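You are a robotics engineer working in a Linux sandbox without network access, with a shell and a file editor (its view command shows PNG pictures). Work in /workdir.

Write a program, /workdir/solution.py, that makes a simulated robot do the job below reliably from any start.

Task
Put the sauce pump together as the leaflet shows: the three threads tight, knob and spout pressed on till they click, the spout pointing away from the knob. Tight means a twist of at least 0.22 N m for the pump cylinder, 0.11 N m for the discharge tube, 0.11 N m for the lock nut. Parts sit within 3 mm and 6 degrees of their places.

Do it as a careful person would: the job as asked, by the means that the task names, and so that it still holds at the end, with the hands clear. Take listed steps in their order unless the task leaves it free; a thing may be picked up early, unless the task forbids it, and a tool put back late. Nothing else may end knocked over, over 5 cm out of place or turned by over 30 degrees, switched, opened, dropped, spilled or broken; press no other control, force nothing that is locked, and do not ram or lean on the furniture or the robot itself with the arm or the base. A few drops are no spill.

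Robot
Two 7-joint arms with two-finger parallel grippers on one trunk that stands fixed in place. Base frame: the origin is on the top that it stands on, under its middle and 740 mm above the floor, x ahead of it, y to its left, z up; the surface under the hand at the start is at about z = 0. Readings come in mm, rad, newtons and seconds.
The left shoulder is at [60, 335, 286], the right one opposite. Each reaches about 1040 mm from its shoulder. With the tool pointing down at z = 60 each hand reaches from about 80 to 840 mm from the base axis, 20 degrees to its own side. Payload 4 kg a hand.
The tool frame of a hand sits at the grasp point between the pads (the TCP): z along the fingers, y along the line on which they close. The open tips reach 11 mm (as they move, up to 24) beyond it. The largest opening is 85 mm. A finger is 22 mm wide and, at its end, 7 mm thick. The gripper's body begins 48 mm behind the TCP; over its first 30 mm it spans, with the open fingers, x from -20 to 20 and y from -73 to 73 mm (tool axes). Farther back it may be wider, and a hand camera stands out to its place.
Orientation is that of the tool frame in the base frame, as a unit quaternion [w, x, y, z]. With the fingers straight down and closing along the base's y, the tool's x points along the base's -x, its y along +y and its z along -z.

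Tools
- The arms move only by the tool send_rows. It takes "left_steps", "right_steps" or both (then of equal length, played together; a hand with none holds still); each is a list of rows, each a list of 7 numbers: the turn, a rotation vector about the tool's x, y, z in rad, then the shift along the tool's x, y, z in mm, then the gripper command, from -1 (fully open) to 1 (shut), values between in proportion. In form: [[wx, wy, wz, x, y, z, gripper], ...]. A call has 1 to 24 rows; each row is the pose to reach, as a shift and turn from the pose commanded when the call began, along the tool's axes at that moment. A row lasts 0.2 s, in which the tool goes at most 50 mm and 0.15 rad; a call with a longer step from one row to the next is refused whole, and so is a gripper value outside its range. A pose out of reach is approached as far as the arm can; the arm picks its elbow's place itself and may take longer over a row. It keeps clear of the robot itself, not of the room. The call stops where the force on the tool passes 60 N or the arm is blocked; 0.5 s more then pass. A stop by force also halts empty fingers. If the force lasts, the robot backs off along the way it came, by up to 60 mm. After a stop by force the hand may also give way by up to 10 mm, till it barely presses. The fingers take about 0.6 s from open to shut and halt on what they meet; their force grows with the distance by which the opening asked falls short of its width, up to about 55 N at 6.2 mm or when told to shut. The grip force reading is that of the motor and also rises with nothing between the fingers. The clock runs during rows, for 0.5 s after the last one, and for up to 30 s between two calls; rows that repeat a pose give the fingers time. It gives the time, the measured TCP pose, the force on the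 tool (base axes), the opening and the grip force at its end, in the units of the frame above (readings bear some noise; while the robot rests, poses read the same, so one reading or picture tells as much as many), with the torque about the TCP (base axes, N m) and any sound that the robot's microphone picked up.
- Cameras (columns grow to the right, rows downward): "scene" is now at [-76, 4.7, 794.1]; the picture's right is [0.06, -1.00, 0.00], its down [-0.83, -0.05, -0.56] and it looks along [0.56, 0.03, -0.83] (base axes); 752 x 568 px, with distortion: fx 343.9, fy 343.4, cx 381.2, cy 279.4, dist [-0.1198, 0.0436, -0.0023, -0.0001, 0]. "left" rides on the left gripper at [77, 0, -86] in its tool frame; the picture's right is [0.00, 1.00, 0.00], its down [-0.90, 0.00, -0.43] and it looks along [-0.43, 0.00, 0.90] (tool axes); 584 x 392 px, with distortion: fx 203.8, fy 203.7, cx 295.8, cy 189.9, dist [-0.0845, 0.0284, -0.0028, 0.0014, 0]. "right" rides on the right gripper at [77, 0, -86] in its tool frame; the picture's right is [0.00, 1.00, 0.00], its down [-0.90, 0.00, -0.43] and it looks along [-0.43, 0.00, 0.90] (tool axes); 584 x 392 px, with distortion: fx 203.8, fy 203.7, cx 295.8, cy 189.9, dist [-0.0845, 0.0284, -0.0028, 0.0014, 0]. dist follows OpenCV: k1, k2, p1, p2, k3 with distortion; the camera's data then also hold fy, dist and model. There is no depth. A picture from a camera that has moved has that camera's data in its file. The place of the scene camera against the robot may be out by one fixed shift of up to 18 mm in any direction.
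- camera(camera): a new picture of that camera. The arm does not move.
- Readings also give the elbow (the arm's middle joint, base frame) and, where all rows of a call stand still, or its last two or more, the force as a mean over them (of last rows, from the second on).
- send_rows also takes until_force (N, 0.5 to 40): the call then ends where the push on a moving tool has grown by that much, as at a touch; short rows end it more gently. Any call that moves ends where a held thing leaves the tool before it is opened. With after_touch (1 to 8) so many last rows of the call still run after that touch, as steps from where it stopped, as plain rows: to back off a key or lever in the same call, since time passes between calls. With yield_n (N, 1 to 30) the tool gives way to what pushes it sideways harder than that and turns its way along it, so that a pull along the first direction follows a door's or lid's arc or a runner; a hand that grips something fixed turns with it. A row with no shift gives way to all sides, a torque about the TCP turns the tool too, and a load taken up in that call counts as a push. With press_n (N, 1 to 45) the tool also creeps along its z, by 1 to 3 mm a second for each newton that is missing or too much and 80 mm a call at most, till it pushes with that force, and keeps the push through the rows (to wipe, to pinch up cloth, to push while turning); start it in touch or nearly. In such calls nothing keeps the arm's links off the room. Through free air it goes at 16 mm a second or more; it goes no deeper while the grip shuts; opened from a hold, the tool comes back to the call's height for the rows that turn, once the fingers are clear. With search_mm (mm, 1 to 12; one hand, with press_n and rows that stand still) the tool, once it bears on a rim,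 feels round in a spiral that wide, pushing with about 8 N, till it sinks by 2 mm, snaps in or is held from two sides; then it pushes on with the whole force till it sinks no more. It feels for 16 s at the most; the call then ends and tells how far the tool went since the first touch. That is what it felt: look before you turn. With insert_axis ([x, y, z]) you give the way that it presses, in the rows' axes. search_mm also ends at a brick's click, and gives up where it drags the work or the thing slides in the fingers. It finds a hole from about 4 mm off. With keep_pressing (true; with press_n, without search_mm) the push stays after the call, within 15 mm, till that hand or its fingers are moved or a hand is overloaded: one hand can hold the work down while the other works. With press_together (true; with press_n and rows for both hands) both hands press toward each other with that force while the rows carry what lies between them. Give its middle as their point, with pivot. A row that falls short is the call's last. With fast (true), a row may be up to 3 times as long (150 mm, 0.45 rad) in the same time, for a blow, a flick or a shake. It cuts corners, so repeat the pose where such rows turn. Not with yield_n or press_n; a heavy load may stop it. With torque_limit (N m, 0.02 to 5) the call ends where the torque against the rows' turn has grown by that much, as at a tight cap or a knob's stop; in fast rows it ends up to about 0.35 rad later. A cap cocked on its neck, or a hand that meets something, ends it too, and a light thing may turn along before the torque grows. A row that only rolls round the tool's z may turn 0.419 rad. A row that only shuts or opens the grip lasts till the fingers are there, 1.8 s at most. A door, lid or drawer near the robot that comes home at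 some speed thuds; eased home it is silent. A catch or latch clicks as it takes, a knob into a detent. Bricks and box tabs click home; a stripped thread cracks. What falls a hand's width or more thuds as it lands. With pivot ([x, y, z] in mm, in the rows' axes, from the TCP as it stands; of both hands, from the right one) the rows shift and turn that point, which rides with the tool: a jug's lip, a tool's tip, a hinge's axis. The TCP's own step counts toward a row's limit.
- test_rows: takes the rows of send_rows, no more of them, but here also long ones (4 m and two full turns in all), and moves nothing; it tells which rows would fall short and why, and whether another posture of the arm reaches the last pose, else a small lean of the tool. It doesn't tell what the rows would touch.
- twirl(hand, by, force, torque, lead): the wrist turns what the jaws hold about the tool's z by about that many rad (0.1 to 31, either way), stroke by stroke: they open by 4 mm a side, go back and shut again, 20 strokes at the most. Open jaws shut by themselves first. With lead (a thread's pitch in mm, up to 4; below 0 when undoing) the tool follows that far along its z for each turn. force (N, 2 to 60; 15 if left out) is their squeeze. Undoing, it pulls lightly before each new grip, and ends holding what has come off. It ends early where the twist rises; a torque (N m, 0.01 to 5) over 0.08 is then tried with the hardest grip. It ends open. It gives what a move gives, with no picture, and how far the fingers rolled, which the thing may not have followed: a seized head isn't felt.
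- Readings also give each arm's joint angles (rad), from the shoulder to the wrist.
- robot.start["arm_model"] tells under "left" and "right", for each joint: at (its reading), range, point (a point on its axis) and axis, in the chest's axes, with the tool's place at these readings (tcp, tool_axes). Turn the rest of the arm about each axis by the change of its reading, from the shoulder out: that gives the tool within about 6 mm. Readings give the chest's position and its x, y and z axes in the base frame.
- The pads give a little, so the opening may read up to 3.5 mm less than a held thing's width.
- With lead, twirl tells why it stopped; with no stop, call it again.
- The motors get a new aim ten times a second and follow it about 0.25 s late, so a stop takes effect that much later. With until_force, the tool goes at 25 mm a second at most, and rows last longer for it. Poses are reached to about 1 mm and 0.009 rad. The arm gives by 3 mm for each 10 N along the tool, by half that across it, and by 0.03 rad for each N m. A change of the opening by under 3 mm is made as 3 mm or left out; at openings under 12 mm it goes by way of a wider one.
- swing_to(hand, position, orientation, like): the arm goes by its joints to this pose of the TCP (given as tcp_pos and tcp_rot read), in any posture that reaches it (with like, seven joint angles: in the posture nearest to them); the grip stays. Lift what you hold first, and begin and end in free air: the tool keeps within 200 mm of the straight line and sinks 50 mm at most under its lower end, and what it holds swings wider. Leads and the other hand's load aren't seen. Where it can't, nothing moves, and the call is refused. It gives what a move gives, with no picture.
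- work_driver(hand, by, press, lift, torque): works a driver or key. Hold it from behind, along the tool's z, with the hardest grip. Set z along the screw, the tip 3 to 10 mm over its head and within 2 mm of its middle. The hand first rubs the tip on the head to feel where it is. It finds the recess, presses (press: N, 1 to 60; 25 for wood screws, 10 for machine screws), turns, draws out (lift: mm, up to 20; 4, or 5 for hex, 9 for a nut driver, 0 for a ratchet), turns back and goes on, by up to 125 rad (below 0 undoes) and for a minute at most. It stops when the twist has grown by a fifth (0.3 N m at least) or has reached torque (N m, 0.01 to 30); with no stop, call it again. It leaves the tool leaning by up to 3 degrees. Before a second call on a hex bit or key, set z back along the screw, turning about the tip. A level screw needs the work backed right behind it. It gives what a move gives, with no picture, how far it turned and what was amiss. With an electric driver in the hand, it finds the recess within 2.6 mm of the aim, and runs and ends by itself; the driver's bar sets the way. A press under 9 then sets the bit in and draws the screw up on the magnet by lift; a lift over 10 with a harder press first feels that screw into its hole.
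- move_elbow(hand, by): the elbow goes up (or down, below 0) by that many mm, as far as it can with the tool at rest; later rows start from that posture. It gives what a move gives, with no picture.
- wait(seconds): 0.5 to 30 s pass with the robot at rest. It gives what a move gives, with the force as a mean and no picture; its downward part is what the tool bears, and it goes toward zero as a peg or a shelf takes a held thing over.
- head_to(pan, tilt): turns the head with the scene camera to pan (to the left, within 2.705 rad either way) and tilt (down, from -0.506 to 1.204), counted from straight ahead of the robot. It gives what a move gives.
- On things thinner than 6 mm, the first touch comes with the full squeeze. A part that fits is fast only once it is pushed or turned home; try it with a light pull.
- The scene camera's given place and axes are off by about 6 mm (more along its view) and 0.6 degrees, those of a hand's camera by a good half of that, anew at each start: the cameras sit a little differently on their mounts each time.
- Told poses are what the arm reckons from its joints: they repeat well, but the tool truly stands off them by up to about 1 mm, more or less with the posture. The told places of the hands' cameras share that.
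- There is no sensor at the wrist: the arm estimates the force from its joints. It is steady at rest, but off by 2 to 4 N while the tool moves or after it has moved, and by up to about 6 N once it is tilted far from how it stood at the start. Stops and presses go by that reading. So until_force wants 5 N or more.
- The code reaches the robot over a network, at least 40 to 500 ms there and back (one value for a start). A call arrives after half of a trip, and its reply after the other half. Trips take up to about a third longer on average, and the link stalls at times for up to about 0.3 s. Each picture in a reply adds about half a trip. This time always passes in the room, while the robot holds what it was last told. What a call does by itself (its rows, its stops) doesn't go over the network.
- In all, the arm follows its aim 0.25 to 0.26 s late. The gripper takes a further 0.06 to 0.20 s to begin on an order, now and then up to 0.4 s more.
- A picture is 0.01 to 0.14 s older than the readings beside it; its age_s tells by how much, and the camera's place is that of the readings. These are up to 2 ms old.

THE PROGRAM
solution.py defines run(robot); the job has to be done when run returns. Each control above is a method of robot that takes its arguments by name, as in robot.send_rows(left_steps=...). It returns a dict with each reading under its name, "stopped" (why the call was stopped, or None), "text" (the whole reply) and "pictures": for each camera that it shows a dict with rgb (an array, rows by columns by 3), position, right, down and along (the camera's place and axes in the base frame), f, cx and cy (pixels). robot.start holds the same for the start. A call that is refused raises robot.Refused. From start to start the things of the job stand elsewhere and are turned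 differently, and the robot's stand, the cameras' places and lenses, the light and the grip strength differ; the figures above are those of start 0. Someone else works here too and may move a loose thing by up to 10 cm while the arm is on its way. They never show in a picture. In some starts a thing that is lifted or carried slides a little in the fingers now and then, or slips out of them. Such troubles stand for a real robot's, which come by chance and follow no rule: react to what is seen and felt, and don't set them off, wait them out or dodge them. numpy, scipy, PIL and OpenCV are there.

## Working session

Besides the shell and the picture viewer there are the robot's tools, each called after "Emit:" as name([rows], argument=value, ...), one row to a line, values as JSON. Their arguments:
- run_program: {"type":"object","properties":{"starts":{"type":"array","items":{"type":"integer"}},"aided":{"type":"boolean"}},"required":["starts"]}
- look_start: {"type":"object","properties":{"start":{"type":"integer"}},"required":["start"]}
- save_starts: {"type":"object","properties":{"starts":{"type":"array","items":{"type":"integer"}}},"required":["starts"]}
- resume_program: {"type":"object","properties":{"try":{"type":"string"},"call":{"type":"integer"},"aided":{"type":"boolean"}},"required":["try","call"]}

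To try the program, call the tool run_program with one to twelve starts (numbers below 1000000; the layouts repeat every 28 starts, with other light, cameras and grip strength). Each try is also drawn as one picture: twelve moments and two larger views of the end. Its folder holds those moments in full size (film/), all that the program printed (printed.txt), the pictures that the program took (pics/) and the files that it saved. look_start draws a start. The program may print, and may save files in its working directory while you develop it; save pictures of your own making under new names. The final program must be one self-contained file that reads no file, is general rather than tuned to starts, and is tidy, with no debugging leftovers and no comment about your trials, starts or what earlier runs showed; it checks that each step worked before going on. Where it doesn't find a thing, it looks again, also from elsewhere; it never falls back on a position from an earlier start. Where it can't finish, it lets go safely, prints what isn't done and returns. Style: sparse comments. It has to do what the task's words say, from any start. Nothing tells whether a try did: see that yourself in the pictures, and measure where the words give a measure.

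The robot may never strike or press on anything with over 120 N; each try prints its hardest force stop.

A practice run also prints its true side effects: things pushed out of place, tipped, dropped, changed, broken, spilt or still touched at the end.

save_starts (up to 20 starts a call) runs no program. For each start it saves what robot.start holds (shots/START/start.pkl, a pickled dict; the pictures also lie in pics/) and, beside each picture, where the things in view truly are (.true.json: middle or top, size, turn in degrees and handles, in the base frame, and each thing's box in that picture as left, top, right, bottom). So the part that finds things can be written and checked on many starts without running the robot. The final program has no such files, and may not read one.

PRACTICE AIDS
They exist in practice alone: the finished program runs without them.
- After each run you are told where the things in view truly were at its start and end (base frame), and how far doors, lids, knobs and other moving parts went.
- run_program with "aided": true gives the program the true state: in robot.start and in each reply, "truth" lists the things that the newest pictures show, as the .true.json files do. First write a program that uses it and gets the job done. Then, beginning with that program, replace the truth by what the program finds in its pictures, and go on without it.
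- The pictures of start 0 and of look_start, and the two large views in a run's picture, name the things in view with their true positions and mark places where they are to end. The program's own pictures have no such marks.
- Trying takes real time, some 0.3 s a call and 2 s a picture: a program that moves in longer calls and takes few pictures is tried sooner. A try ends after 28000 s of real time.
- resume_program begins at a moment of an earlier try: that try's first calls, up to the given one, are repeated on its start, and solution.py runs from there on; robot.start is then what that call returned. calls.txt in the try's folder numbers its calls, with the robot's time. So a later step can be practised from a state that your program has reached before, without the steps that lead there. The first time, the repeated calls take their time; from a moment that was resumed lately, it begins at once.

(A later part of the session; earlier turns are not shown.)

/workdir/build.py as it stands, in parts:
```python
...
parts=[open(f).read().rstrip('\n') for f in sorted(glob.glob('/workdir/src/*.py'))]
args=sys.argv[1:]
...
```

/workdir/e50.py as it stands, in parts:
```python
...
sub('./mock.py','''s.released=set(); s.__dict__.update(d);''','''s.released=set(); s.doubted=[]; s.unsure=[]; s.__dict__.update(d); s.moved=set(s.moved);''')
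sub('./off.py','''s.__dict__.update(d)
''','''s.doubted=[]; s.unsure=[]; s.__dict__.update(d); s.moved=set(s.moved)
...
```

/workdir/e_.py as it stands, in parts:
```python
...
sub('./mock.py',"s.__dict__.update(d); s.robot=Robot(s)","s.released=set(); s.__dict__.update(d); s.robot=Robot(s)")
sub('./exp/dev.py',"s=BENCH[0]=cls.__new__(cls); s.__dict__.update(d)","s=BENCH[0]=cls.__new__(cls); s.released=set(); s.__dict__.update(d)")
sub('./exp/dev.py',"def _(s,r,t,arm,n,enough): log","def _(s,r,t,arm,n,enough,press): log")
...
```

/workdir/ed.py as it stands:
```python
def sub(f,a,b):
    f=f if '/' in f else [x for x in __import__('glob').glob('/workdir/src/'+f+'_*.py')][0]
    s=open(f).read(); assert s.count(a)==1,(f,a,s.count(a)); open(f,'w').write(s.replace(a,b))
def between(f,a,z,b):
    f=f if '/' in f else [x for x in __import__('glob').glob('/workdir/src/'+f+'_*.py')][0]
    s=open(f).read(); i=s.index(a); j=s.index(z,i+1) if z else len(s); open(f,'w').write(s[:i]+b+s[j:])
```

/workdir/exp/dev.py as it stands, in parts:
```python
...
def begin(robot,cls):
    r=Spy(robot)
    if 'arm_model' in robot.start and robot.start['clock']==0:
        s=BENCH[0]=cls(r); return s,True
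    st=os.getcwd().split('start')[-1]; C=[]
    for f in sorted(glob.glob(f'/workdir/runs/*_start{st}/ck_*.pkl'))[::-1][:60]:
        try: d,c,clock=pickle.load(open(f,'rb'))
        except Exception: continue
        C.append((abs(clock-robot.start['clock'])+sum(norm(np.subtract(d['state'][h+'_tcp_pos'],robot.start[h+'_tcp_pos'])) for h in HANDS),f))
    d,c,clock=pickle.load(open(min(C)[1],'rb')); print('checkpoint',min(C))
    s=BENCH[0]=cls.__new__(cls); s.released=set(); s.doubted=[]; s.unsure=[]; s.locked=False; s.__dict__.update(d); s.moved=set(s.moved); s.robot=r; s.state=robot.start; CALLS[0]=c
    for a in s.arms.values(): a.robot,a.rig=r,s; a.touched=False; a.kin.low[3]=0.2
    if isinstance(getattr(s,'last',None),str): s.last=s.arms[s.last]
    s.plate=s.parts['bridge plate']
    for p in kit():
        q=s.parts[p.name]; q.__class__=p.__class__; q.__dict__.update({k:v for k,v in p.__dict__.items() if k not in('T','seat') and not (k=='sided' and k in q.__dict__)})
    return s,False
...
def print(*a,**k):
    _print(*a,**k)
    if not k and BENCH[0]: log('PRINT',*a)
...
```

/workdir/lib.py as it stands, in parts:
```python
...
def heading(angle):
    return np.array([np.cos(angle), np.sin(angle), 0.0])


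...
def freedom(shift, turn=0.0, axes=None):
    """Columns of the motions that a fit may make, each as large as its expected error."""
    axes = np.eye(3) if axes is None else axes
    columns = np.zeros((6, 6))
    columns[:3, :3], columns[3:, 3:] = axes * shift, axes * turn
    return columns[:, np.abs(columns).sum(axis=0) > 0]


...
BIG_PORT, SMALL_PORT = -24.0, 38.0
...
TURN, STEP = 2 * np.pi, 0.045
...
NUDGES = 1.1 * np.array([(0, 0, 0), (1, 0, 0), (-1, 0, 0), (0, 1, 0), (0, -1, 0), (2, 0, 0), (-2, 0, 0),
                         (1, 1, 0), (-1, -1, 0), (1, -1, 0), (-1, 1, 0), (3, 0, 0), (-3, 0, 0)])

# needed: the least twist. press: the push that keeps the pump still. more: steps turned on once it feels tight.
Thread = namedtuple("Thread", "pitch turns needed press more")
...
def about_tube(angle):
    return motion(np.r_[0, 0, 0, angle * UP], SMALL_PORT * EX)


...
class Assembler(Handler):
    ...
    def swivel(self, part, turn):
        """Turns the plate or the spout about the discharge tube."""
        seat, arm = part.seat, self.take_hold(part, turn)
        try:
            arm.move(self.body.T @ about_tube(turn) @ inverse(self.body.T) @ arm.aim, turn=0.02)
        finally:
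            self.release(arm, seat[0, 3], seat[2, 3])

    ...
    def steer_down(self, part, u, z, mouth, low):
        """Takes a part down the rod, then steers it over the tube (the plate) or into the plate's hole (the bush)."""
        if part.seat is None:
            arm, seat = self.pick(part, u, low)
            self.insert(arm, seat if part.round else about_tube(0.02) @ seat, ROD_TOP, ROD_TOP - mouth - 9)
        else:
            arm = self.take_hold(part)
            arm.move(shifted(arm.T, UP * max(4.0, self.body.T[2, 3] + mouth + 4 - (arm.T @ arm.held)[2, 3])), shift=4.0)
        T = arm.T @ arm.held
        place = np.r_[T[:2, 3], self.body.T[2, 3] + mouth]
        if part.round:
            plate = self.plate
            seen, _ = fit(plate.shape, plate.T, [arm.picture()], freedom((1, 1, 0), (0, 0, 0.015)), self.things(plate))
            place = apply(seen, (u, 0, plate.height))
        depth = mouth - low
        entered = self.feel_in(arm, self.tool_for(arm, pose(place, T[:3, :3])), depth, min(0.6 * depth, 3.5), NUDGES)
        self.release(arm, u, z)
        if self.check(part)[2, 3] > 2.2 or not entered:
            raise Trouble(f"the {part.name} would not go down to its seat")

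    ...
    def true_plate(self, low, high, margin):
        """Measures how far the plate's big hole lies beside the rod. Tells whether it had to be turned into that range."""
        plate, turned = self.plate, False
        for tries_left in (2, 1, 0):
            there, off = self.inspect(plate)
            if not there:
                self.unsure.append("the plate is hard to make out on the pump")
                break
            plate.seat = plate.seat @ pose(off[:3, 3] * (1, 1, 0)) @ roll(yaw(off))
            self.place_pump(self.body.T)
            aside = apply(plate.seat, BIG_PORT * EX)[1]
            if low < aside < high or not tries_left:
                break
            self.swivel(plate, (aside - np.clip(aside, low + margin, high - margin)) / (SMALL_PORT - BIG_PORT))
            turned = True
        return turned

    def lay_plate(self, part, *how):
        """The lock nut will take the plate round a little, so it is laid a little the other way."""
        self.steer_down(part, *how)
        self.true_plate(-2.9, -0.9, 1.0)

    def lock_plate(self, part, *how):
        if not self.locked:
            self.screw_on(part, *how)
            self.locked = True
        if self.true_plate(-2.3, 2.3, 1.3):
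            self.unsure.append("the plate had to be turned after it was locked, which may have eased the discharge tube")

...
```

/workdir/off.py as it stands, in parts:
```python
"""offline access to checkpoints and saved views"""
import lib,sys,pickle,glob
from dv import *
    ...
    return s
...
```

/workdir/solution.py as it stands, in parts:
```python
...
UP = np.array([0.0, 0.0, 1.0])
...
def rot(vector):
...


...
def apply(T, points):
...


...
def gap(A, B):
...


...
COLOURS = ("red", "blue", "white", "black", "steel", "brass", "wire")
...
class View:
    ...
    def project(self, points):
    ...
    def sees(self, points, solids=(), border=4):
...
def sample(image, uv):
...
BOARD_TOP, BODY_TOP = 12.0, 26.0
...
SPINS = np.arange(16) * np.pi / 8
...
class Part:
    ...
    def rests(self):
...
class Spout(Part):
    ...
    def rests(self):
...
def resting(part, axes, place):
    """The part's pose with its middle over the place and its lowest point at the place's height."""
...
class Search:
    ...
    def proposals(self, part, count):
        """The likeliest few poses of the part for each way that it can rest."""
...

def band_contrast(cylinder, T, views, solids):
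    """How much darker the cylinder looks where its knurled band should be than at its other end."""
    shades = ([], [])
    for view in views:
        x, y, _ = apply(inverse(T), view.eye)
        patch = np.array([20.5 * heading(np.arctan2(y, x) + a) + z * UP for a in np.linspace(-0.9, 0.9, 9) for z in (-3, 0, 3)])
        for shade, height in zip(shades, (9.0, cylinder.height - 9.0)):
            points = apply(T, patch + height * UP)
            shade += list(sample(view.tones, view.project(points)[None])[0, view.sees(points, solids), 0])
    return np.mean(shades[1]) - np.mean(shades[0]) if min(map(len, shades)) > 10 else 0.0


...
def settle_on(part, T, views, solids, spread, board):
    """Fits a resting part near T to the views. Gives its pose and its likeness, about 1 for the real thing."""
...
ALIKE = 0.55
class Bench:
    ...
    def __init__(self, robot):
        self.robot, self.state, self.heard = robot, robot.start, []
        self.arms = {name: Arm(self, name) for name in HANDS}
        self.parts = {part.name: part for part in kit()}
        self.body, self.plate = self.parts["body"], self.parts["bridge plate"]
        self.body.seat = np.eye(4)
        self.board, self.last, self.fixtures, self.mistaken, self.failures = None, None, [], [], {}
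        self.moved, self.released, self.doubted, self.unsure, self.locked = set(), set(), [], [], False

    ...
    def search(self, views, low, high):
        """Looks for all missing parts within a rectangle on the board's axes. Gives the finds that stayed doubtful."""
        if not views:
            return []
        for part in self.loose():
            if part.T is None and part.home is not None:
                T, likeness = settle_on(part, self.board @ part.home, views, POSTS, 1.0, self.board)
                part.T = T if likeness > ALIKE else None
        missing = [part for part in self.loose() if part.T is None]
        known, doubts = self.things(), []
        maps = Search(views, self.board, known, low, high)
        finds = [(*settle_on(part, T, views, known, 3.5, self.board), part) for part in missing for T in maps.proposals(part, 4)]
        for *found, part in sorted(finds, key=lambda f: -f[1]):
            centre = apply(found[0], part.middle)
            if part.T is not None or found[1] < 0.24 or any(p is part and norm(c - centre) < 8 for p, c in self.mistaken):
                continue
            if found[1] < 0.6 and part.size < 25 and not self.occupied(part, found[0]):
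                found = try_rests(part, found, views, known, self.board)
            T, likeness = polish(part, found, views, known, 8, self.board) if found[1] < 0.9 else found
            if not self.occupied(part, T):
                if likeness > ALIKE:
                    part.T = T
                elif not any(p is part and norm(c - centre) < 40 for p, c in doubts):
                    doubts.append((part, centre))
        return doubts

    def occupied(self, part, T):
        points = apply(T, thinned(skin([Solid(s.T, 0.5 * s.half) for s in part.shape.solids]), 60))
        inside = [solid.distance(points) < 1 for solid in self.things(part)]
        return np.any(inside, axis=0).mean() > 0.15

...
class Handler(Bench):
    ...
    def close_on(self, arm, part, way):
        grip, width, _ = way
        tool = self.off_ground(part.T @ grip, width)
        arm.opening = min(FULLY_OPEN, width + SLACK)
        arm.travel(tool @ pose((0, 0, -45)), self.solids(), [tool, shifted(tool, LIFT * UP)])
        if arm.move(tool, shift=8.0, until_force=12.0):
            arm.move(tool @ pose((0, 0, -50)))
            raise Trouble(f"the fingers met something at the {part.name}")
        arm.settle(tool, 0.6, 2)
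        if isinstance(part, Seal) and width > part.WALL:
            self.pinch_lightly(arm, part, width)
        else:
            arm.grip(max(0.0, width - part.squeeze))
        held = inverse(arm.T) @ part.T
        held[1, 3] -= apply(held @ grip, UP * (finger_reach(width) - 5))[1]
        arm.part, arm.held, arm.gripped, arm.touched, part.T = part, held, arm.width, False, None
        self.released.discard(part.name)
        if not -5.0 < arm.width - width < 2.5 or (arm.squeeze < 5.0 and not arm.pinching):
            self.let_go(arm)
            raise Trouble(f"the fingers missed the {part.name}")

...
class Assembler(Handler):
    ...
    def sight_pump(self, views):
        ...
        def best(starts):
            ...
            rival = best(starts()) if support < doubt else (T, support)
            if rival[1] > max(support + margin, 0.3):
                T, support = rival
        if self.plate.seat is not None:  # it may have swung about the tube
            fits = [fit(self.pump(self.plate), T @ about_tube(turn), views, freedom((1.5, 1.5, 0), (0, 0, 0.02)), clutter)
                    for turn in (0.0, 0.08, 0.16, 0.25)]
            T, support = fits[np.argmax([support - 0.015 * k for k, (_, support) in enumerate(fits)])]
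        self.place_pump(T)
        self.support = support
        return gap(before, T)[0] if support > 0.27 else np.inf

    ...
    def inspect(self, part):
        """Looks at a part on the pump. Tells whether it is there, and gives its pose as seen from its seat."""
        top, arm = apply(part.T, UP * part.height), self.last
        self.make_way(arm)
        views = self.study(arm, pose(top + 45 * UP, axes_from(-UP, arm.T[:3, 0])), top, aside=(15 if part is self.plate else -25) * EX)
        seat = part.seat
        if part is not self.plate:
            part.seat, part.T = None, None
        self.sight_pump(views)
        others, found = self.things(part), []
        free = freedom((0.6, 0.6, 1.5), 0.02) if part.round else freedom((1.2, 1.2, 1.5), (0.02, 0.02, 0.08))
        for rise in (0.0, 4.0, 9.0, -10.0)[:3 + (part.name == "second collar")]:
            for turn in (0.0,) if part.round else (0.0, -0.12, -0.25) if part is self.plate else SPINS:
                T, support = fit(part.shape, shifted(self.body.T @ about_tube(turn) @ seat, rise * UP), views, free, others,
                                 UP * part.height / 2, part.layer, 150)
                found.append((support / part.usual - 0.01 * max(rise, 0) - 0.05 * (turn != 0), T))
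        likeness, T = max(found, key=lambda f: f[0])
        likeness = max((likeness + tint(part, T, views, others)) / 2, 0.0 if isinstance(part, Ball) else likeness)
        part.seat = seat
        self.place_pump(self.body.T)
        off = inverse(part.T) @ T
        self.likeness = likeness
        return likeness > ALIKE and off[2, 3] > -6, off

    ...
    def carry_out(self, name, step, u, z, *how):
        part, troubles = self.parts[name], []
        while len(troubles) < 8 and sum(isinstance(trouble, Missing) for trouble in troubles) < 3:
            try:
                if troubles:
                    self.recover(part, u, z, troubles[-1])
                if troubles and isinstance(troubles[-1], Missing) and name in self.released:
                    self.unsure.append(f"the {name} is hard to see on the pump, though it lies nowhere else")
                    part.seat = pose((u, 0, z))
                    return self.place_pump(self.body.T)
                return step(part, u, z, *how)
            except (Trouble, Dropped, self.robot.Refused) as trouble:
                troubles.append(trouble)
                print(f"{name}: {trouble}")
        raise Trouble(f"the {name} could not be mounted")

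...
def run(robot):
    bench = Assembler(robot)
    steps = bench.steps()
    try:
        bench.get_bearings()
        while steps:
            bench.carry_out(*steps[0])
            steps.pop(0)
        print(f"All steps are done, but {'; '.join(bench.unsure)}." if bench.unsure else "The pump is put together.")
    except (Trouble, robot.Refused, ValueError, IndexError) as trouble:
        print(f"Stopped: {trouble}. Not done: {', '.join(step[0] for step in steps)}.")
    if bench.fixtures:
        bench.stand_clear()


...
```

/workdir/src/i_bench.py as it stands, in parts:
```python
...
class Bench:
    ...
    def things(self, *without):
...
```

```bash
cd /workdir && export OMP_NUM_THREADS=1 OPENBLAS_NUM_THREADS=1 && cat > p2.py <<'E'
from ed import *
sub('k','''(3, 0, 0), (-3, 0, 0)])
''','''(3, 0, 0), (-3, 0, 0)])
RINGS = np.array([radius * heading(TURN * k / count) for radius, count in ((0.0, 1), (1.5, 6), (2.9, 10)) for k in range(count)])
''')
sub('k','freedom((1, 1, 0), (0, 0, 0.015)), self.things(plate))','freedom((2, 2, 1), (0, 0, 0.02)), self.things(plate))')
sub('k','min(0.6 * depth, 3.5), NUDGES)','min(0.6 * depth, 3.5), RINGS)')
sub('k','about_tube(0.02) @ seat','about_tube(0.03) @ seat')
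sub('k','Tells whether it had to be turned into that range."""\n        plate, turned = self.plate, False','Gives the turn that it took to get it into that range."""\n        plate, turned = self.plate, 0.0')
sub('k','''            self.swivel(plate, (aside - np.clip(aside, low + margin, high - margin)) / (SMALL_PORT - BIG_PORT))
            turned = True
''','''            turn = (aside - np.clip(aside, low + margin, high - margin)) / (SMALL_PORT - BIG_PORT)
            self.swivel(plate, turn)
            turned += turn
''')
sub('k','self.true_plate(-2.9, -0.9, 1.0)','self.true_plate(-3.0, -1.2, 0.9)')
sub('k','if self.true_plate(-2.3, 2.3, 1.3):','if self.true_plate(-2.5, 2.5, 1.0) > 0:')
sub('k','the plate had to be turned after','the plate had to be turned back after')
E
python3 p2.py; for r in runs/062_*; do echo "== ${r:9}"; grep -h "tighten" $r/log.txt | sed -E 's/\[[0-9]+s c[0-9]+\] +tighten //; s/ w[0-9.]+ g[0-9]+ \(([-0-9.]+)\);/@\1/g; s/M//g' | python3 -c "
import sys
for l in sys.stdin:
    w=l.split(); t=[x.split('@') for x in w[3:]]; print(' ',w[0],w[2],len(t),' '.join(a for a,b in t[-13:]),'| yaw',t[0][1],t[-4][1] if len(t)>4 else '',t[-1][1])
"; done
```

```text
== start140
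  True 0.30 17 2 -5 10 7 -1 -1 3 20 19 36 72 61 67 | yaw 0.3 0.2 -0.0
  True 0.01 23 4 22 35 27 13 1 10 8 -1 17 19 14 17 | yaw -0.9 -1.3 -1.3
  True -0.03 25 -31 -12 -17 -5 3 0 -13 -8 -19 -2 17 12 27 | yaw -2.3 -1.1 -1.0
== start141
  True 0.28 24 -4 4 -3 -1 0 -5 -2 -16 18 45 73 71 64 | yaw -0.7 -1.0 -1.8
  True 0.12 22 8 24 40 43 27 17 5 21 24 38 49 18 36 | yaw -2.3 -3.3 -3.2
  True 0.08 12 13 6 8 -1 0 9 -2 -8 -4 9 23 42 | yaw -1.9 -1.8 -1.7
== start142
  True 0.25 42 1 -4 37 34 37 31 33 21 26 26 73 87 53 | yaw 0.7 -0.5 -1.6
  True 0.10 23 25 18 33 30 29 20 26 15 28 32 14 18 38 | yaw -2.2 -3.6 -4.1
  True 0.03 15 -7 -16 -18 -19 -6 -12 -14 -7 1 5 22 18 26 | yaw -3.9 -4.2 -4.9
== start143
  False 0.33 46 6 4 -9 11 2 -3 4 23 4 -12 3 1 -12 | yaw -3.8 -2.8 -2.7
  True 0.33 27 16 11 0 8 2 -4 12 10 16 49 66 65 66 | yaw -2.2 -3.3 -3.3
  True -0.03 30 12 18 25 31 29 11 10 6 -2 1 14 15 20 | yaw -2.4 -2.9 -3.2
  True 0.05 14 -3 -4 -15 6 -13 -4 5 -4 16 27 22 4 4 | yaw -3.4 -3.8 -8.8
== start144
  True 0.19 15 -13 -6 1 3 -6 -4 3 4 32 44 49 33 64 | yaw -0.5 -1.1 -3.6
  True 0.13 22 14 23 48 45 54 42 40 40 34 26 27 42 59 | yaw -2.7 -4.8 -5.1
  True 0.19 15 2 7 6 4 2 -3 4 20 20 22 31 41 48 | yaw -5.7 -5.5 -8.5
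== start145
== start147
  True 0.24 18 9 -4 -1 12 2 -5 11 8 17 37 51 60 76 | yaw -1.8 -1.6 -2.2
  True 0.12 25 30 30 27 25 27 33 15 25 34 37 44 42 30 | yaw -1.7 -2.6 -2.4
  True 0.07 18 1 4 9 6 -2 0 2 -1 4 12 19 19 34 | yaw -2.6 -2.5 -2.3
== start149
  True 0.31 26 20 23 21 19 13 7 21 27 34 49 59 82 87 | yaw 0.2 -0.0 -0.6
  True 0.24 23 30 46 46 29 28 36 42 54 61 67 58 50 44 | yaw -2.8 -3.0 -3.0
  True 0.22 17 15 16 14 4 15 10 21 20 30 34 36 44 45 | yaw -2.5 -2.8 -6.2
== start150
  True 0.30 25 13 17 9 17 9 11 15 11 19 43 64 66 71 | yaw -0.0 0.2 -0.1
  True 0.19 22 27 29 43 35 29 32 23 22 30 39 47 45 37 | yaw -0.7 -1.1 -1.6
  True 0.01 18 -22 -18 -19 -18 -17 -15 -13 -10 -7 -3 8 17 25 | yaw -1.3 -1.6 -1.7
== start158
  True 0.29 17 0 6 4 0 6 9 8 20 35 43 57 45 32 | yaw 0.4 1.1 -0.3
  True 0.08 31 15 24 36 25 21 14 5 2 14 21 45 30 33 | yaw -0.7 -1.9 -1.8
  True 0.08 15 0 6 -2 0 -3 4 9 13 24 28 20 20 33 | yaw -0.7 0.0 -2.0
== start163
  True 0.23 16 -7 -8 -6 -5 -10 -14 0 -2 11 33 53 57 52 | yaw -0.2 0.0 0.1
  True 0.05 25 6 25 33 23 21 10 7 -8 0 8 21 23 12 | yaw -1.4 -2.2 -1.9
  True 0.01 19 -5 -11 -11 -5 -8 -7 -4 3 -1 4 12 21 33 | yaw -2.6 -1.8 -3.3
== start167
  True 0.20 17 -4 -10 -3 3 -8 -9 -6 -1 27 41 61 80 69 | yaw 0.2 0.3 -1.7
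  True 0.02 16 16 15 27 15 20 16 12 18 7 14 29 36 35 | yaw -3.9 -4.7 -4.7
  True 0.06 25 3 6 -5 4 14 11 14 7 8 -15 0 23 34 | yaw -5.0 -5.6 -5.4
```

```bash
cd /workdir && cat src/a_base.py src/d_arm.py build.py exp/x1.py
```

```text
"""Assembles the sauce pump in the order of its leaflet. Units: mm, rad, N."""
import copy
import re
from collections import deque, namedtuple
from functools import cached_property

import cv2
import numpy as np
from scipy.spatial.transform import Rotation

HANDS = ("left", "right")
UP = np.array([0.0, 0.0, 1.0])
EX = np.array([1.0, 0.0, 0.0])
EY = np.array([0.0, 1.0, 0.0])


def unit(v):
    v = np.asarray(v, float)
    return v / np.maximum(np.linalg.norm(v, axis=-1, keepdims=True), 1e-12)


def norm(v):
    return float(np.linalg.norm(v))


def rot(vector):
    return Rotation.from_rotvec(vector).as_matrix()


def rotvec(matrix):
    return Rotation.from_matrix(matrix).as_rotvec()


def heading(angle):
    return np.array([np.cos(angle), np.sin(angle), 0.0])


def angle_between(a, b):
    return float(np.arccos(np.clip(unit(a) @ unit(b), -1, 1)))


def pose(position=(0, 0, 0), axes=None):
    T = np.eye(4)
    T[:3, 3] = position
    if axes is not None:
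        T[:3, :3] = axes
    return T


def roll(angle):
    return pose(axes=rot(UP * angle))


def inverse(T):
    return pose(-T[:3, :3].T @ T[:3, 3], T[:3, :3].T)


def apply(T, points):
    return np.asarray(points, float) @ T[:3, :3].T + T[:3, 3]


def shifted(T, by):
    return pose(T[:3, 3] + by, T[:3, :3])


def axes_from(z, x=EX):
    """Right-handed axes with the given z, and x as near the given one as can be."""
    z = unit(z)
    if abs(z @ unit(x)) > 0.999:
        x = np.roll(x, 1)
    y = unit(np.cross(z, x))
    return np.column_stack([np.cross(y, z), y, z])


def blend(A, B, share):
    turn = rotvec(A[:3, :3].T @ B[:3, :3])
    return pose(A[:3, 3] + share * (B[:3, 3] - A[:3, 3]), A[:3, :3] @ rot(share * turn))


def gap(A, B):
    return norm(A[:3, 3] - B[:3, 3]), norm(rotvec(A[:3, :3].T @ B[:3, :3]))
FULLY_OPEN = 85.0


class Trouble(Exception):
    """A step did not go as planned."""


class Missing(Trouble):
    """A part could not be found."""


class Reversed(Trouble):
    """The held part is upside down, which its looks did not tell."""


class Dropped(Exception):
    """The held part left the fingers."""


def steps_along(path, shift=45.0, turn=0.14):
    """Poses along a path, as few as the limits of a row allow. After a long leg the corner is repeated, lest it be cut."""
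    steps, count = [], 0
    for a, b in zip(path, path[1:]):
        far, turned = gap(a, b)
        steps += [a] * (count > 1)
        count = int(np.ceil(max(far / shift, turned / turn, 1e-6)))
        steps += [blend(a, b, (k + 1) / count) for k in range(count)]
    return steps


class Arm:
    def __init__(self, rig, name):
        start = rig.robot.start
        self.rig, self.robot, self.name = rig, rig.robot, name
        self.kin = Kinematics(start["arm_model"][name], pose(start["chest position"], np.array(start["chest axes"]).T))
        self.aim = self.T
        self.opening = FULLY_OPEN
        self.part, self.held, self.gripped, self.touched, self.trail = None, None, FULLY_OPEN, False, []
        self.mount = inverse(self.T) @ told_place(start["pictures"][name])
        self.correction = np.eye(4)

    def reading(self, key):
        return np.array(self.rig.state[f"{self.name}_{key}"], float)

    @property
    def T(self):
        return pose(self.reading("tcp_pos"), Rotation.from_quat(np.roll(self.reading("tcp_rot"), -1)).as_matrix())

    @property
    def q(self):
        return self.reading("joint angles")

    @property
    def width(self):
        return float(self.reading("grip_width"))

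    @property
    def force(self):
        return self.reading("wrist_force")

    @property
    def squeeze(self):
        return float(self.reading("gripper_force"))

    @property
    def pinching(self):
        """Whether it holds the seal across, too lightly to be felt."""
        return isinstance(self.part, Seal) and self.gripped > 20

    def command(self, tool, **arguments):
        reply = self.rig.state = getattr(self.robot, tool)(**arguments)
        self.rig.heard += sounds(reply)
        return reply

    def send(self, goals, **options):
        """Plays the goals as rows; tells why it stopped, if it did."""
        grip = float(np.clip(1 - self.opening / 42.6, -1, 1))
        for first in range(0, len(goals), 24):
            steps = inverse(self.aim) @ np.array(goals[first:first + 24])
            rows = [[*map(float, rotvec(s[:3, :3])), *map(float, s[:3, 3]), grip] for s in steps]
            stopped = self.command("send_rows", **{f"{self.name}_steps": rows}, **options)["stopped"]
            last = self.aim @ steps[-1]
            self.aim = self.T if stopped or "press_n" in options else pose(last[:3, 3], axes_from(last[:3, 2], last[:3, 0]))
            if stopped and self.part and "left the tool" in stopped:
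                raise Dropped(f"the {self.part.name} slipped from the fingers")
            if stopped:
                return stopped
        return None

    def move(self, *goals, shift=45.0, turn=0.14, **options):
        pace = self.part.pace if self.part else 1.0
        return self.send(steps_along([self.aim, *goals], min(shift, 45.0 * pace), min(turn, 0.14 * pace)), **options)

    def grip(self, opening, rows=1):
        self.opening = opening
        return self.send([self.aim] * rows)

    def aimed_at(self, goal):
        """The pose to command so that the tool, lagging as it does now, comes to the goal."""
        return goal @ inverse(self.T) @ self.aim

    def settle(self, goal, within=0.35, tries=3):
        for _ in range(tries):
            far, turned = gap(self.T, goal)
            if far < within and turned < 0.006:
                break
            self.move(self.aimed_at(blend(self.T, goal, 0.85)))

    def links(self, q):
        _, points, _ = self.kin.forward(q)
        shares = np.linspace(0, 1, 6)[:, None]
        centres = np.concatenate([points[:, None, a] + shares * (points[:, None, b] - points[:, None, a])
                                  for a, b in ((2, 3), (3, 5))], 1)
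        return np.concatenate([centres, np.full(centres.shape[:2] + (1,), 60.0)], 2)

    def body(self):
        """The hand and what it holds, as spheres."""
        load = apply(self.held, self.part.skin) if self.part else np.zeros((0, 3))
        return np.vstack([hand_spheres(max(self.opening, self.width)), np.pad(load, ((0, 0), (0, 1)), constant_values=2.0)])

    def effort(self, goals, solids):
        """How awkward each goal is for the arm; infinite where it is out of reach."""
        costs = np.full(len(goals), np.inf)
        for flipped, (q, reached) in enumerate(self.kin.postures(goals) if len(goals) else ()):
            margin = np.maximum(self.kin.margin(q), 0.01)
            bend = np.abs(q[:, 5]) + 1e-3
            fine = reached & (margin > 0.12) & (bend > 0.3) & (clearance(self.links(q), solids) > 15)
            cost = 2.0 * flipped + 0.12 * np.abs(q - self.q).max(axis=1) + 0.25 / margin + 0.25 / bend**2
            costs = np.minimum(costs, np.where(fine, cost, np.inf))
        return costs

    def track(self, path, q=None):
        """The joint angles that the controller will take along the path, and whether each pose is within reach."""
        q, taken = self.q if q is None else q, []
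        for goal in path:
            q, reached = self.kin.solve(goal[None], q, 3)
            taken.append((q[0], reached[0]))
        return map(np.array, zip(*taken))

    def can_follow(self, path, solids, slack):
        """Whether the arm gets along the path, clear of its joints' ends, of a straight wrist and of the solids."""
        q, reached = self.track(path)
        return (reached.all() and self.kin.margin(q).min() > min(slack, self.kin.margin(self.q) - 0.06)
                and np.abs(q[:, 5]).min() > min(0.22, abs(self.q[5]) - 0.05)
                and clearance(self.links(q), solids).min() > min(8.0, clearance(self.links(self.q[None]), solids)[0] - 2))

    def raised(self, T, height):
        """The pose lifted to a height, drawn in where the arm would be too short or the wrist too bent."""
        if height <= T[2, 3]:
            return T
        inward = unit((self.kin.points[1] - T[:3, 3]) * (1, 1, 0))
        poses = np.array([shifted(T, UP * (height - T[2, 3]) + back * inward) for back in range(0, 301, 20)])
        q = self.kin.seeds(poses)
        return poses[np.argmax((q[:, 3] > 0.6) & (np.abs(q[:, 5]) < 1.82))]

    def ways_up(self, T, height):
        """Ways from a pose up to a height: straight, or first back along the tool or aside."""
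        yield [T, self.raised(T, height)]
        for out in [T @ pose((0, 0, -70))] + [shifted(T, 40 * heading(a) + 10 * UP) for a in np.arange(6) * np.pi / 3]:
            yield [T, out, self.raised(out, height)]

    def arrivals(self, way):
        """Postures at the way's end from which the arm can go back along it to a good posture at its start."""
        ends = [self.track(steps_along(way, 30.0, 0.12), q[0]) for q, reached in self.kin.postures(way[0][None]) if reached[0]]
        return [q[-1] for q, reached in ends if reached.all()]

    def routes(self, goal, clear):
        yield [self.T, goal]
        floor = min(self.T[2, 3], goal[2, 3])
        for height in [floor + 40] + [h for h in (130, 190, 250, 320, 400) if h > floor + 60]:
            up, down = (next(filter(clear, self.ways_up(T, height)), None) for T in (self.T, goal))
            if up and down:
                yield up + down[::-1]
                here = self.kin.solve(up[-1][None], self.q)[0][0]
                for there in self.arrivals(down):
                    yield [*up, *self.kin.forward(np.linspace(here, there, 14)[1:-1])[0], *down[::-1]]

    def route(self, goal, solids, onward, margin, slack=0.08):
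        body, ends = self.body(), np.array([self.T, goal])
        room = clearance(carried(body, ends), solids)

        def clear(way):
            path = np.array(steps_along(way, 12.0, 0.07))
            to_end = np.linalg.norm(path[:, None, :3, 3] - ends[:, :3, 3], axis=2)
            return (clearance(carried(body, path), solids) >= np.minimum(margin, (room - 1.5 + 0.1 * to_end).min(axis=1))).all()

        return next((way for way in self.routes(goal, clear)
                     if clear(way) and self.can_follow(steps_along(way + list(onward), 30.0, 0.12), solids, slack)), None)

    def lift_elbow(self, tolerated):
        best, reached = self.kin.solve(self.T[None], self.q, 40, 0.5)
        rise = self.kin.forward(best)[1][0, 3, 2] - self.reading("elbow")[2]
        if reached[0] and rise > tolerated:
            self.command("move_elbow", hand=self.name, by=float(rise))
            self.aim = self.T

    def swing(self, goal, solids, branch):
        """Changes posture high above the work."""
        for height in (380, 450):
            a, b = self.raised(self.T, height), self.raised(goal, height)
            way, postures = self.route(a, solids, (), 10.0), self.arrivals([goal, b])[branch:]
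            if way and postures:
                self.move(*way[1:])
                turn = np.roll(Rotation.from_matrix(b[:3, :3]).as_quat(), 1)
                try:
                    self.command("swing_to", hand=self.name, position=b[:3, 3].tolist(), orientation=turn.tolist(),
                                 like=postures[0].tolist())
                except self.robot.Refused:
                    continue
                self.aim = self.T
                return

    def back_out(self, solids):
        """Returns to a high pose that the arm has passed before."""
        for T in [T for T in reversed(self.trail) if T[2, 3] > self.T[2, 3] + 30][:6]:
            way = self.route(T, solids, (), 6.0)
            if way:
                self.move(*way[1:])
                return

    def travel(self, goal, solids, onward=(), insist=True):
        """Goes to the goal clear of the solids, in a posture from which the onward poses can be reached too."""
        self.lift_elbow(45.0)
        remedies = [lambda: self.lift_elbow(4.0), lambda: self.swing(goal, solids, 0), lambda: self.back_out(solids),
                    lambda: self.swing(goal, solids, 1)]
        for remedy in remedies * insist + [None]:
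            way = next(filter(None, (self.route(goal, solids, onward, *room) for room in ((14.0, 0.18), (14.0,), (3.0,)))), None)
            if way:
                self.aim, self.trail = self.T, (self.trail + way[:-1])[-30:]
                stopped = self.move(*way[1:])
                far, turned = gap(self.T, goal)
                if not stopped and far < 6 and turned < 0.05:
                    return
            if remedy:
                remedy()
        raise Trouble(f"the {self.name} arm found no way to {goal[:3, 3].round()}")

    def camera_pose(self, eye, towards, down):
        """The tool pose that puts the camera at `eye`, looking at a point."""
        along = unit(towards - eye)
        return pose(eye, axes_from(along, np.cross(down, along))) @ inverse(self.mount)

    def picture(self):
        return View(self.robot.camera(camera=self.name)["pictures"][self.name], self)


def told_place(picture):
    return pose(picture["position"], axes_from(picture["along"], picture["right"]))


def sounds(reply):
    return [line for line in reply["text"].splitlines() if re.search(r"sound|heard|click|thud|crack", line)]
import sys,glob
parts=[open(f).read().rstrip('\n') for f in sorted(glob.glob('/workdir/src/*.py'))]
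args=sys.argv[1:]
open('/workdir/lib.py','w').write('\n\n\n'.join(parts)+'\n')
parts+=[open(f).read().rstrip('\n') for f in args]
open('/workdir/solution.py','w').write('\n\n\n'.join(parts)+'\n')
def run(robot):
    s,fresh=begin(robot,Assembler); P=s.parts; AIDED[0]='truth' in s.robot.camera(camera='left')
    try:
        if fresh: s.get_bearings(); save(s,'bearings')
        for name,*step in s.steps():
            if P[name].seat is None: s.carry_out(name,*step)
        print('DONE',s.unsure)
    except Exception: log(traceback.format_exc()); print(traceback.format_exc()[-200:])
    if s.fixtures: s.stand_clear()
```

```bash
cd /workdir && export OMP_NUM_THREADS=1 OPENBLAS_NUM_THREADS=1 && cat > p3.py <<'E'
from ed import *
sub('h','''def band_contrast(''','''def perches(part, spots, views, solids):
    """For each way that a small part can rest, the pose over one of the spots where its colour shows best."""
    found = []
    for rest in [rest for rest in part.rests() if not 0.1 < abs(rest[2, 2]) < 0.99]:
        base = resting(part, rest, np.zeros(3))
        points, suits, count = (spots[:, None] + apply(base, part.core)).reshape(-1, 3), 0.0, 0
        for view in views:
            seen = view.sees(points, solids).reshape(len(spots), -1)
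            colours = sample(view.colours[..., COLOURS.index(part.colour)], view.project(points).reshape(len(spots), -1, 2))
            suits, count = suits + (colours * seen).sum(axis=1) / 255, count + seen.sum(axis=1)
        scores = suits / (count + 10)
        if scores.max() > 0.4:
            turns = SPINS[:1] if abs(rest[2, 2]) > 0.99 else SPINS[::2]
            found += [resting(part, rot(UP * turn) @ rest, spots[scores.argmax()]) for turn in turns]
    return found


def band_contrast(''')
sub('i','''        finds = [(*settle_on(part, T, views, known, 3.5, self.board), part) for part in missing for T in maps.proposals(part, 4)]
''','''        guesses = [(part, T) for part in missing for T in maps.proposals(part, 4)]
        guesses += [(part, T) for part in missing if part.name in self.handled and part.size < 28
                    for spots in self.ledges() for T in perches(part, spots, views, known)]
        finds = [(*settle_on(part, T, views, known, 3.5, self.board), part) for part, T in guesses]
''')
sub('i','''    def occupied(self''','''    def ledges(self):
        """Spots on the flat tops of the body and the plate, where a dropped part may lie."""
        return [apply(part.T, [(u, v, top) for u in range(-57, 58, 3) for v in range(-27, 28, 3)])
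                for part, top in ((self.body, BODY_TOP), (self.plate, self.plate.height)) if part.T is not None]

    def occupied(self''')
sub('i','''        self.moved, self.released, self.doubted, self.unsure, self.locked = set(), set(), [], [], False''',
'''        self.handled, self.moved, self.released = set(), set(), set()
        self.doubted, self.unsure, self.locked = [], [], False''')
sub('j','''        self.released.discard(part.name)
''','''        self.handled.add(part.name)
        self.released.discard(part.name)
''')
sub('k','        self.support = support\n','')
sub('k','        self.likeness = likeness\n','')
sub('k','except (Trouble, Dropped, self.robot.Refused) as trouble:\n                troubles','except (Trouble, Dropped, ValueError, self.robot.Refused) as trouble:\n                troubles')
sub('k','except (Trouble, robot.Refused, ValueError, IndexError) as trouble:','except Exception as trouble:')
sub('./build.py','''parts+=[open''','''if args:
    parts[-1]=parts[-1].replace('        return gap(before, T)[0] if support','        self.support = support\\n        return gap(before, T)[0] if support').replace('        return likeness > ALIKE and','        self.likeness = likeness\\n        return likeness > ALIKE and')
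parts+=[open''')
sub('./exp/dev.py','s.released=set();','s.released=set(); s.handled=set();')
sub('./off.py','s.doubted=[];','s.handled=set(); s.doubted=[];')
E
python3 p3.py && python3 build.py && awk 'length>130' solution.py | wc -l && awk 'length>130' solution.py | cut -c1-60 && wc solution.py && python3 - <<'E'
import ast,re
src=open('/workdir/solution.py').read(); t=ast.parse(src)
names=set()
for n in ast.walk(t):
    if isinstance(n,(ast.FunctionDef,ast.ClassDef)): names.add(n.name)
for n in t.body:
    if isinstance(n,ast.Assign):
        for x in ast.walk(n.targets[0]):
            if isinstance(x,ast.Name): names.add(x.id)
for n in ast.walk(t):
    if isinstance(n,ast.Attribute) and isinstance(n.ctx,ast.Store): names.add(n.attr)
print([n for n in names if len(re.findall(r'\b'+n+r'\b',src))<2])
for f in ast.walk(t):
    if isinstance(f,ast.FunctionDef):
        loads={x.id for x in ast.walk(f) if isinstance(x,ast.Name) and isinstance(x.ctx,ast.Load)}
        st={x.id for x in ast.walk(f) if isinstance(x,ast.Name) and isinstance(x.ctx,ast.Store)}|{a.arg for a in f.args.args}
        u=st-loads-{'_','self'}
        if u: print(f.name,u)
E
cat src/b_kin.py src/c_collide.py | head -190
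```

```text
4
            return [(grasp(np.array([u, 0, 2.5]), 56, depth,
    T, support = fit(part.shape, T, chosen, np.hstack([freed
            board, support = max((fit(scenery, T, views, fre
        views = self.study(arm, pose(top + 45 * UP, axes_fro
  2423  15755 125181 solution.py
['CAMERA_AT', 'run', '__add__', 'CAMERA_AXES', 'angle_between']
band_contrast {'shade'}
class Kinematics:
    """Forward and inverse kinematics of one arm, for many poses at once."""

    def __init__(self, model, chest):
        self.at = np.array(model["at"])
        self.low, self.high = np.array(model["range"]).T
        self.low[3] = 0.2  # a straight elbow is kept out of all plans
        self.points = apply(chest, model["point"])
        self.axes = unit(np.array(model["axis"]) @ chest[:3, :3].T)
        tool = np.array(model["tool_axes"]).T
        self.tool = chest @ pose(model["tcp"], axes_from(tool[:, 2], tool[:, 0]))
        self.skew = np.array([np.cross(np.eye(3), a) for a in self.axes])

    def forward(self, q):
        """Tool poses, joint points and joint axes."""
        n = len(q)
        R, t = np.tile(np.eye(3), (n, 1, 1)), np.zeros((n, 3))
        points, axes = np.empty((n, 7, 3)), np.empty((n, 7, 3))
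        for j in range(7):
            points[:, j], axes[:, j] = R @ self.points[j] + t, R @ self.axes[j]
            a, K = (q[:, j] - self.at[j])[:, None, None], self.skew[j]
            R = R @ (np.eye(3) + np.sin(a) * K + (1 - np.cos(a)) * (K @ K))
            t = points[:, j] - R @ self.points[j]
        T = np.tile(np.eye(4), (n, 1, 1))
        T[:, :3, :3], T[:, :3, 3] = R @ self.tool[:3, :3], R @ self.tool[:3, 3] + t
        return T, points, axes

    def margin(self, q):
        return np.minimum(q - self.low, self.high - q).min(axis=-1)

    def solve(self, goals, seeds, rounds=25, settle=0.0):
        """Joint angles near the seeds; with settle the elbow also drifts up and joints off their ends."""
        q = np.array(np.broadcast_to(seeds, (len(goals), 7)))
        for k in range(rounds + 1):
            T, points, axes = self.forward(q)
            miss = np.hstack([(goals[:, :3, 3] - T[:, :3, 3]) / 300,
                              rotvec(goals[:, :3, :3] @ T[:, :3, :3].transpose(0, 2, 1))])
            if k == rounds:
                break
            J = np.concatenate([np.cross(axes, T[:, None, :3, 3] - points) / 300, axes], 2).transpose(0, 2, 1)
            pinv = J.transpose(0, 2, 1) @ np.linalg.inv(J @ J.transpose(0, 2, 1) + 1e-3 * np.eye(6))
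            step = (pinv @ miss[..., None])[..., 0]
            if settle and k < rounds - 4:
                wish = np.clip(self.low + 0.6 - q, 0, 1) - np.clip(q - self.high + 0.6, 0, 1)
                wish[:, :3] += np.cross(axes[:, :3], points[:, None, 3] - points[:, :3])[..., 2] / 600
                wish[:, 2] -= 0.1 * q[:, 2]
                step += settle * (wish - (pinv @ (J @ wish[..., None]))[..., 0])
            step /= np.maximum(1, np.abs(step).max(axis=1, keepdims=True) / 0.5)
            q = np.clip(q + step, self.low, self.high)
        return q, np.linalg.norm(miss, axis=1) < 0.005

    def seeds(self, goals, flip=False):
        """Elbow-up postures with the wrist turned for each goal."""
        wrist = goals[:, :3, 3] - goals[:, :3, 2] * norm(self.tool[:3, 3] - self.points[5])
        upper, fore = norm(self.points[3] - self.points[1]), norm(self.points[5] - self.points[3])
        way = wrist - self.points[1]
        far = np.clip(np.linalg.norm(way, axis=1), 200, upper + fore - 3)
        q = np.zeros((len(goals), 7))
        q[:, 0] = np.arctan2(way[:, 1], way[:, 0]) * np.sign(self.axes[0, 2])
        q[:, 1] = np.arccos(np.clip(unit(way)[:, 2], -1, 1)) - np.arccos((upper**2 + far**2 - fore**2) / (2 * upper * far))
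        q[:, 3] = np.pi - np.arccos((upper**2 + fore**2 - far**2) / (2 * upper * fore))
        z = goals[:, :3, 2]

        def turn(a, b, about):
            return np.arctan2((np.cross(a, b) * about).sum(1), (a * b).sum(1))

        T, _, axes = self.forward(q)
        q[:, 4] = turn(axes[:, 5], unit(np.cross(T[:, :3, 2], z)) * (-1 if flip else 1), axes[:, 4])
        T, _, axes = self.forward(q)
        q[:, 5] = turn(T[:, :3, 2], z, axes[:, 5])
        T, _, axes = self.forward(q)
        q[:, 6] = turn(T[:, :3, 0], goals[:, :3, 0], axes[:, 6])
        return np.clip(q, self.low, self.high)

    def postures(self, goals):
        """For each of the two wrist branches: joint angles, and whether they reach the goals."""
        return [self.solve(goals, self.seeds(goals, flip), 22, 0.5) for flip in (False, True)]
PALM = -48.0
CAMERA_AT = np.array([77.0, 0.0, -86.0])
CAMERA_AXES = axes_from([-0.4314, 0, 0.9022], EY)


def finger_reach(opening):
    """How far the finger tips stand beyond the TCP."""
    return 24.3 - 0.92 * (57.15 - np.sqrt(57.15**2 - (opening / 2 - 4.9) ** 2))


def lattice(xs, ys, zs, radius):
    return np.array([(x, y, z, radius) for x in xs for y in ys for z in zs], float)


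def chain(a, b, radius, spacing=0.8):
    count = int(np.ceil(norm(np.subtract(b, a)) / (spacing * radius))) + 1
    return np.column_stack([np.linspace(a, b, count), np.full(count, radius)])


HAND_BODY = np.vstack([
    lattice((-10, 0, 10), (-24, -12, 0, 12, 24), (-58, -72, -88), 11),
    chain((0, 0, -120), (0, 0, -250), 41, 0.5), lattice((0,), (0,), (-275, -310), 56),
    lattice((-46,), (-9, 9), (-92, -110), 14), lattice((-28, 28), (-14, 14), (-108,), 13),
    lattice((78, 86), (-5, 5), (-97,), 17), chain((45, 0, -116), (68, 0, -104), 14),
    lattice((45, 68), (-34, -12, 12, 34), (-154,), 17)])


def hand_spheres(opening):
    """The hand as spheres (x, y, z, radius) in the tool frame."""
    tip, y = finger_reach(opening), opening / 2
    knuckle = (62 + 0.04 * opening, -70 - 0.15 * opening)
    finger = np.vstack([
        lattice((-11, 0, 11), (y, y + 7), (tip,), 0),
        lattice((-7.5, 0, 7.5), (y + 3.5,), tip - np.arange(3.5, 36, 6), 3.5),
        lattice((-7, 0, 7), (y + 8,), tip - np.arange(13, 36, 7), 4),
        *[chain((x, y + 8, tip - 44), (x, 13, -78), 8, 1.2) for x in (-12, 0, 12)],
        *[chain((x, y + 21, tip - 43), (x, knuckle[0] - 6, knuckle[1]), 9, 1.2) for x in (-8, 8)],
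        *[chain((x, knuckle[0] - 6, knuckle[1]), (x, 34, -88), 9, 1.2) for x in (-6, 6)]])
    return np.vstack([finger, finger * (1, -1, 1, 1), HAND_BODY])


def carried(spheres, poses):
    """Spheres of a rigid body at each of the poses: (poses, spheres, 4)."""
    centres = spheres[:, :3] @ poses[:, :3, :3].transpose(0, 2, 1) + poses[:, None, :3, 3]
    return np.concatenate([centres, np.broadcast_to(spheres[:, 3:], centres.shape[:2] + (1,))], 2)


class Solid:
    """A box (three half sizes) or an upright cylinder (radius and half height) round the origin of T."""

    def __init__(self, T, half, margin=0.0):
        self.T, self.half, self.margin = T, np.array(half, float), margin

    def distance(self, points):
        p = np.abs((points - self.T[:3, 3]) @ self.T[:3, :3])
        if len(self.half) == 2:
            p = np.stack([np.hypot(p[..., 0], p[..., 1]), p[..., 2]], -1)
        p = p - self.half
        return np.linalg.norm(np.maximum(p, 0), axis=-1) + np.minimum(p.max(axis=-1), 0) - self.margin

    def moved(self, T, margin=0.0):
        return Solid(T @ self.T, self.half, self.margin + margin)

    def hides(self, points, eye, grow):
        """Which of the points it hides from the eye."""
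        p, e = (points - self.T[:3, 3]) @ self.T[:3, :3], (eye - self.T[:3, 3]) @ self.T[:3, :3]
        d, half = e - p + 1e-9, self.half + grow
        flat = slice(0, 3) if len(half) == 3 else slice(2, 3)
        h = half if len(half) == 3 else half[1:]
        a, b = (-h - p[:, flat]) / d[:, flat], (h - p[:, flat]) / d[:, flat]
        enter, leave = np.minimum(a, b).max(axis=1), np.maximum(a, b).min(axis=1)
        if len(half) == 2:
            dd = (d[:, :2] ** 2).sum(1)
            nearest = -(p[:, :2] * d[:, :2]).sum(1) / dd
            inside = nearest**2 - ((p[:, :2] ** 2).sum(1) - half[0] ** 2) / dd
            span = np.where(inside > 0, np.sqrt(np.abs(inside)), -1.0)
            enter, leave = np.maximum(enter, nearest - span), np.minimum(leave, nearest + span)
        return (leave > np.maximum(enter, 0)) & (enter < 1)


def bar(a, b, half_x, half_y):
    a, b = np.array(a, float), np.array(b, float)
    return Solid(pose((a + b) / 2, axes_from(b - a)), (half_x, half_y, norm(b - a) / 2))


def hand_solids(opening):
    """The parts of the hand that stand in a camera's way, in the tool frame."""
    tip, y = finger_reach(opening), opening / 2
    solids = [bar((0, 0, PALM), (0, 0, -100), 15, 38), Solid(pose((0, 0, -200)), (39, 100))]
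    for s in (-1, 1):
        solids += [bar((0, s * (y + 3.5), tip), (0, s * (y + 3.5), tip - 38), 11, 3.5),
                   bar((0, s * (y + 9), tip - 9), (0, s * (y + 9), tip - 45), 9, 4),
                   bar((0, s * (y + 9), tip - 38), (0, s * 13, -84), 20, 8),
                   bar((0, s * (y + 4), tip - 43), (0, s * (y + 32), tip - 48), 15, 8),
                   bar((0, s * (y + 23), tip - 43), (0, s * (56 + 0.08 * opening), -85), 15, 10)]
    return solids


def clearance(spheres, solids, enough=40.0):
    """Least distance of each set of spheres from the solids, told up to `enough`."""
    least = np.full(len(spheres), enough)
    low = (spheres[..., :3] - spheres[..., 3:]).min(axis=1)
    high = (spheres[..., :3] + spheres[..., 3:]).max(axis=1)
    for solid in solids:
        extent = np.abs(solid.T[:3, :3]) @ solid.half[[0, -2, -1]] + solid.margin + enough
        a, b = solid.T[:3, 3] - extent, solid.T[:3, 3] + extent
        near = np.flatnonzero((low < b).all(axis=1) & (high > a).all(axis=1) & (least > -5))
        if len(near):
            s = spheres[near]
            least[near] = np.minimum(least[near], (solid.distance(s[..., :3]) - s[..., 3]).min(axis=1))
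    return least
```

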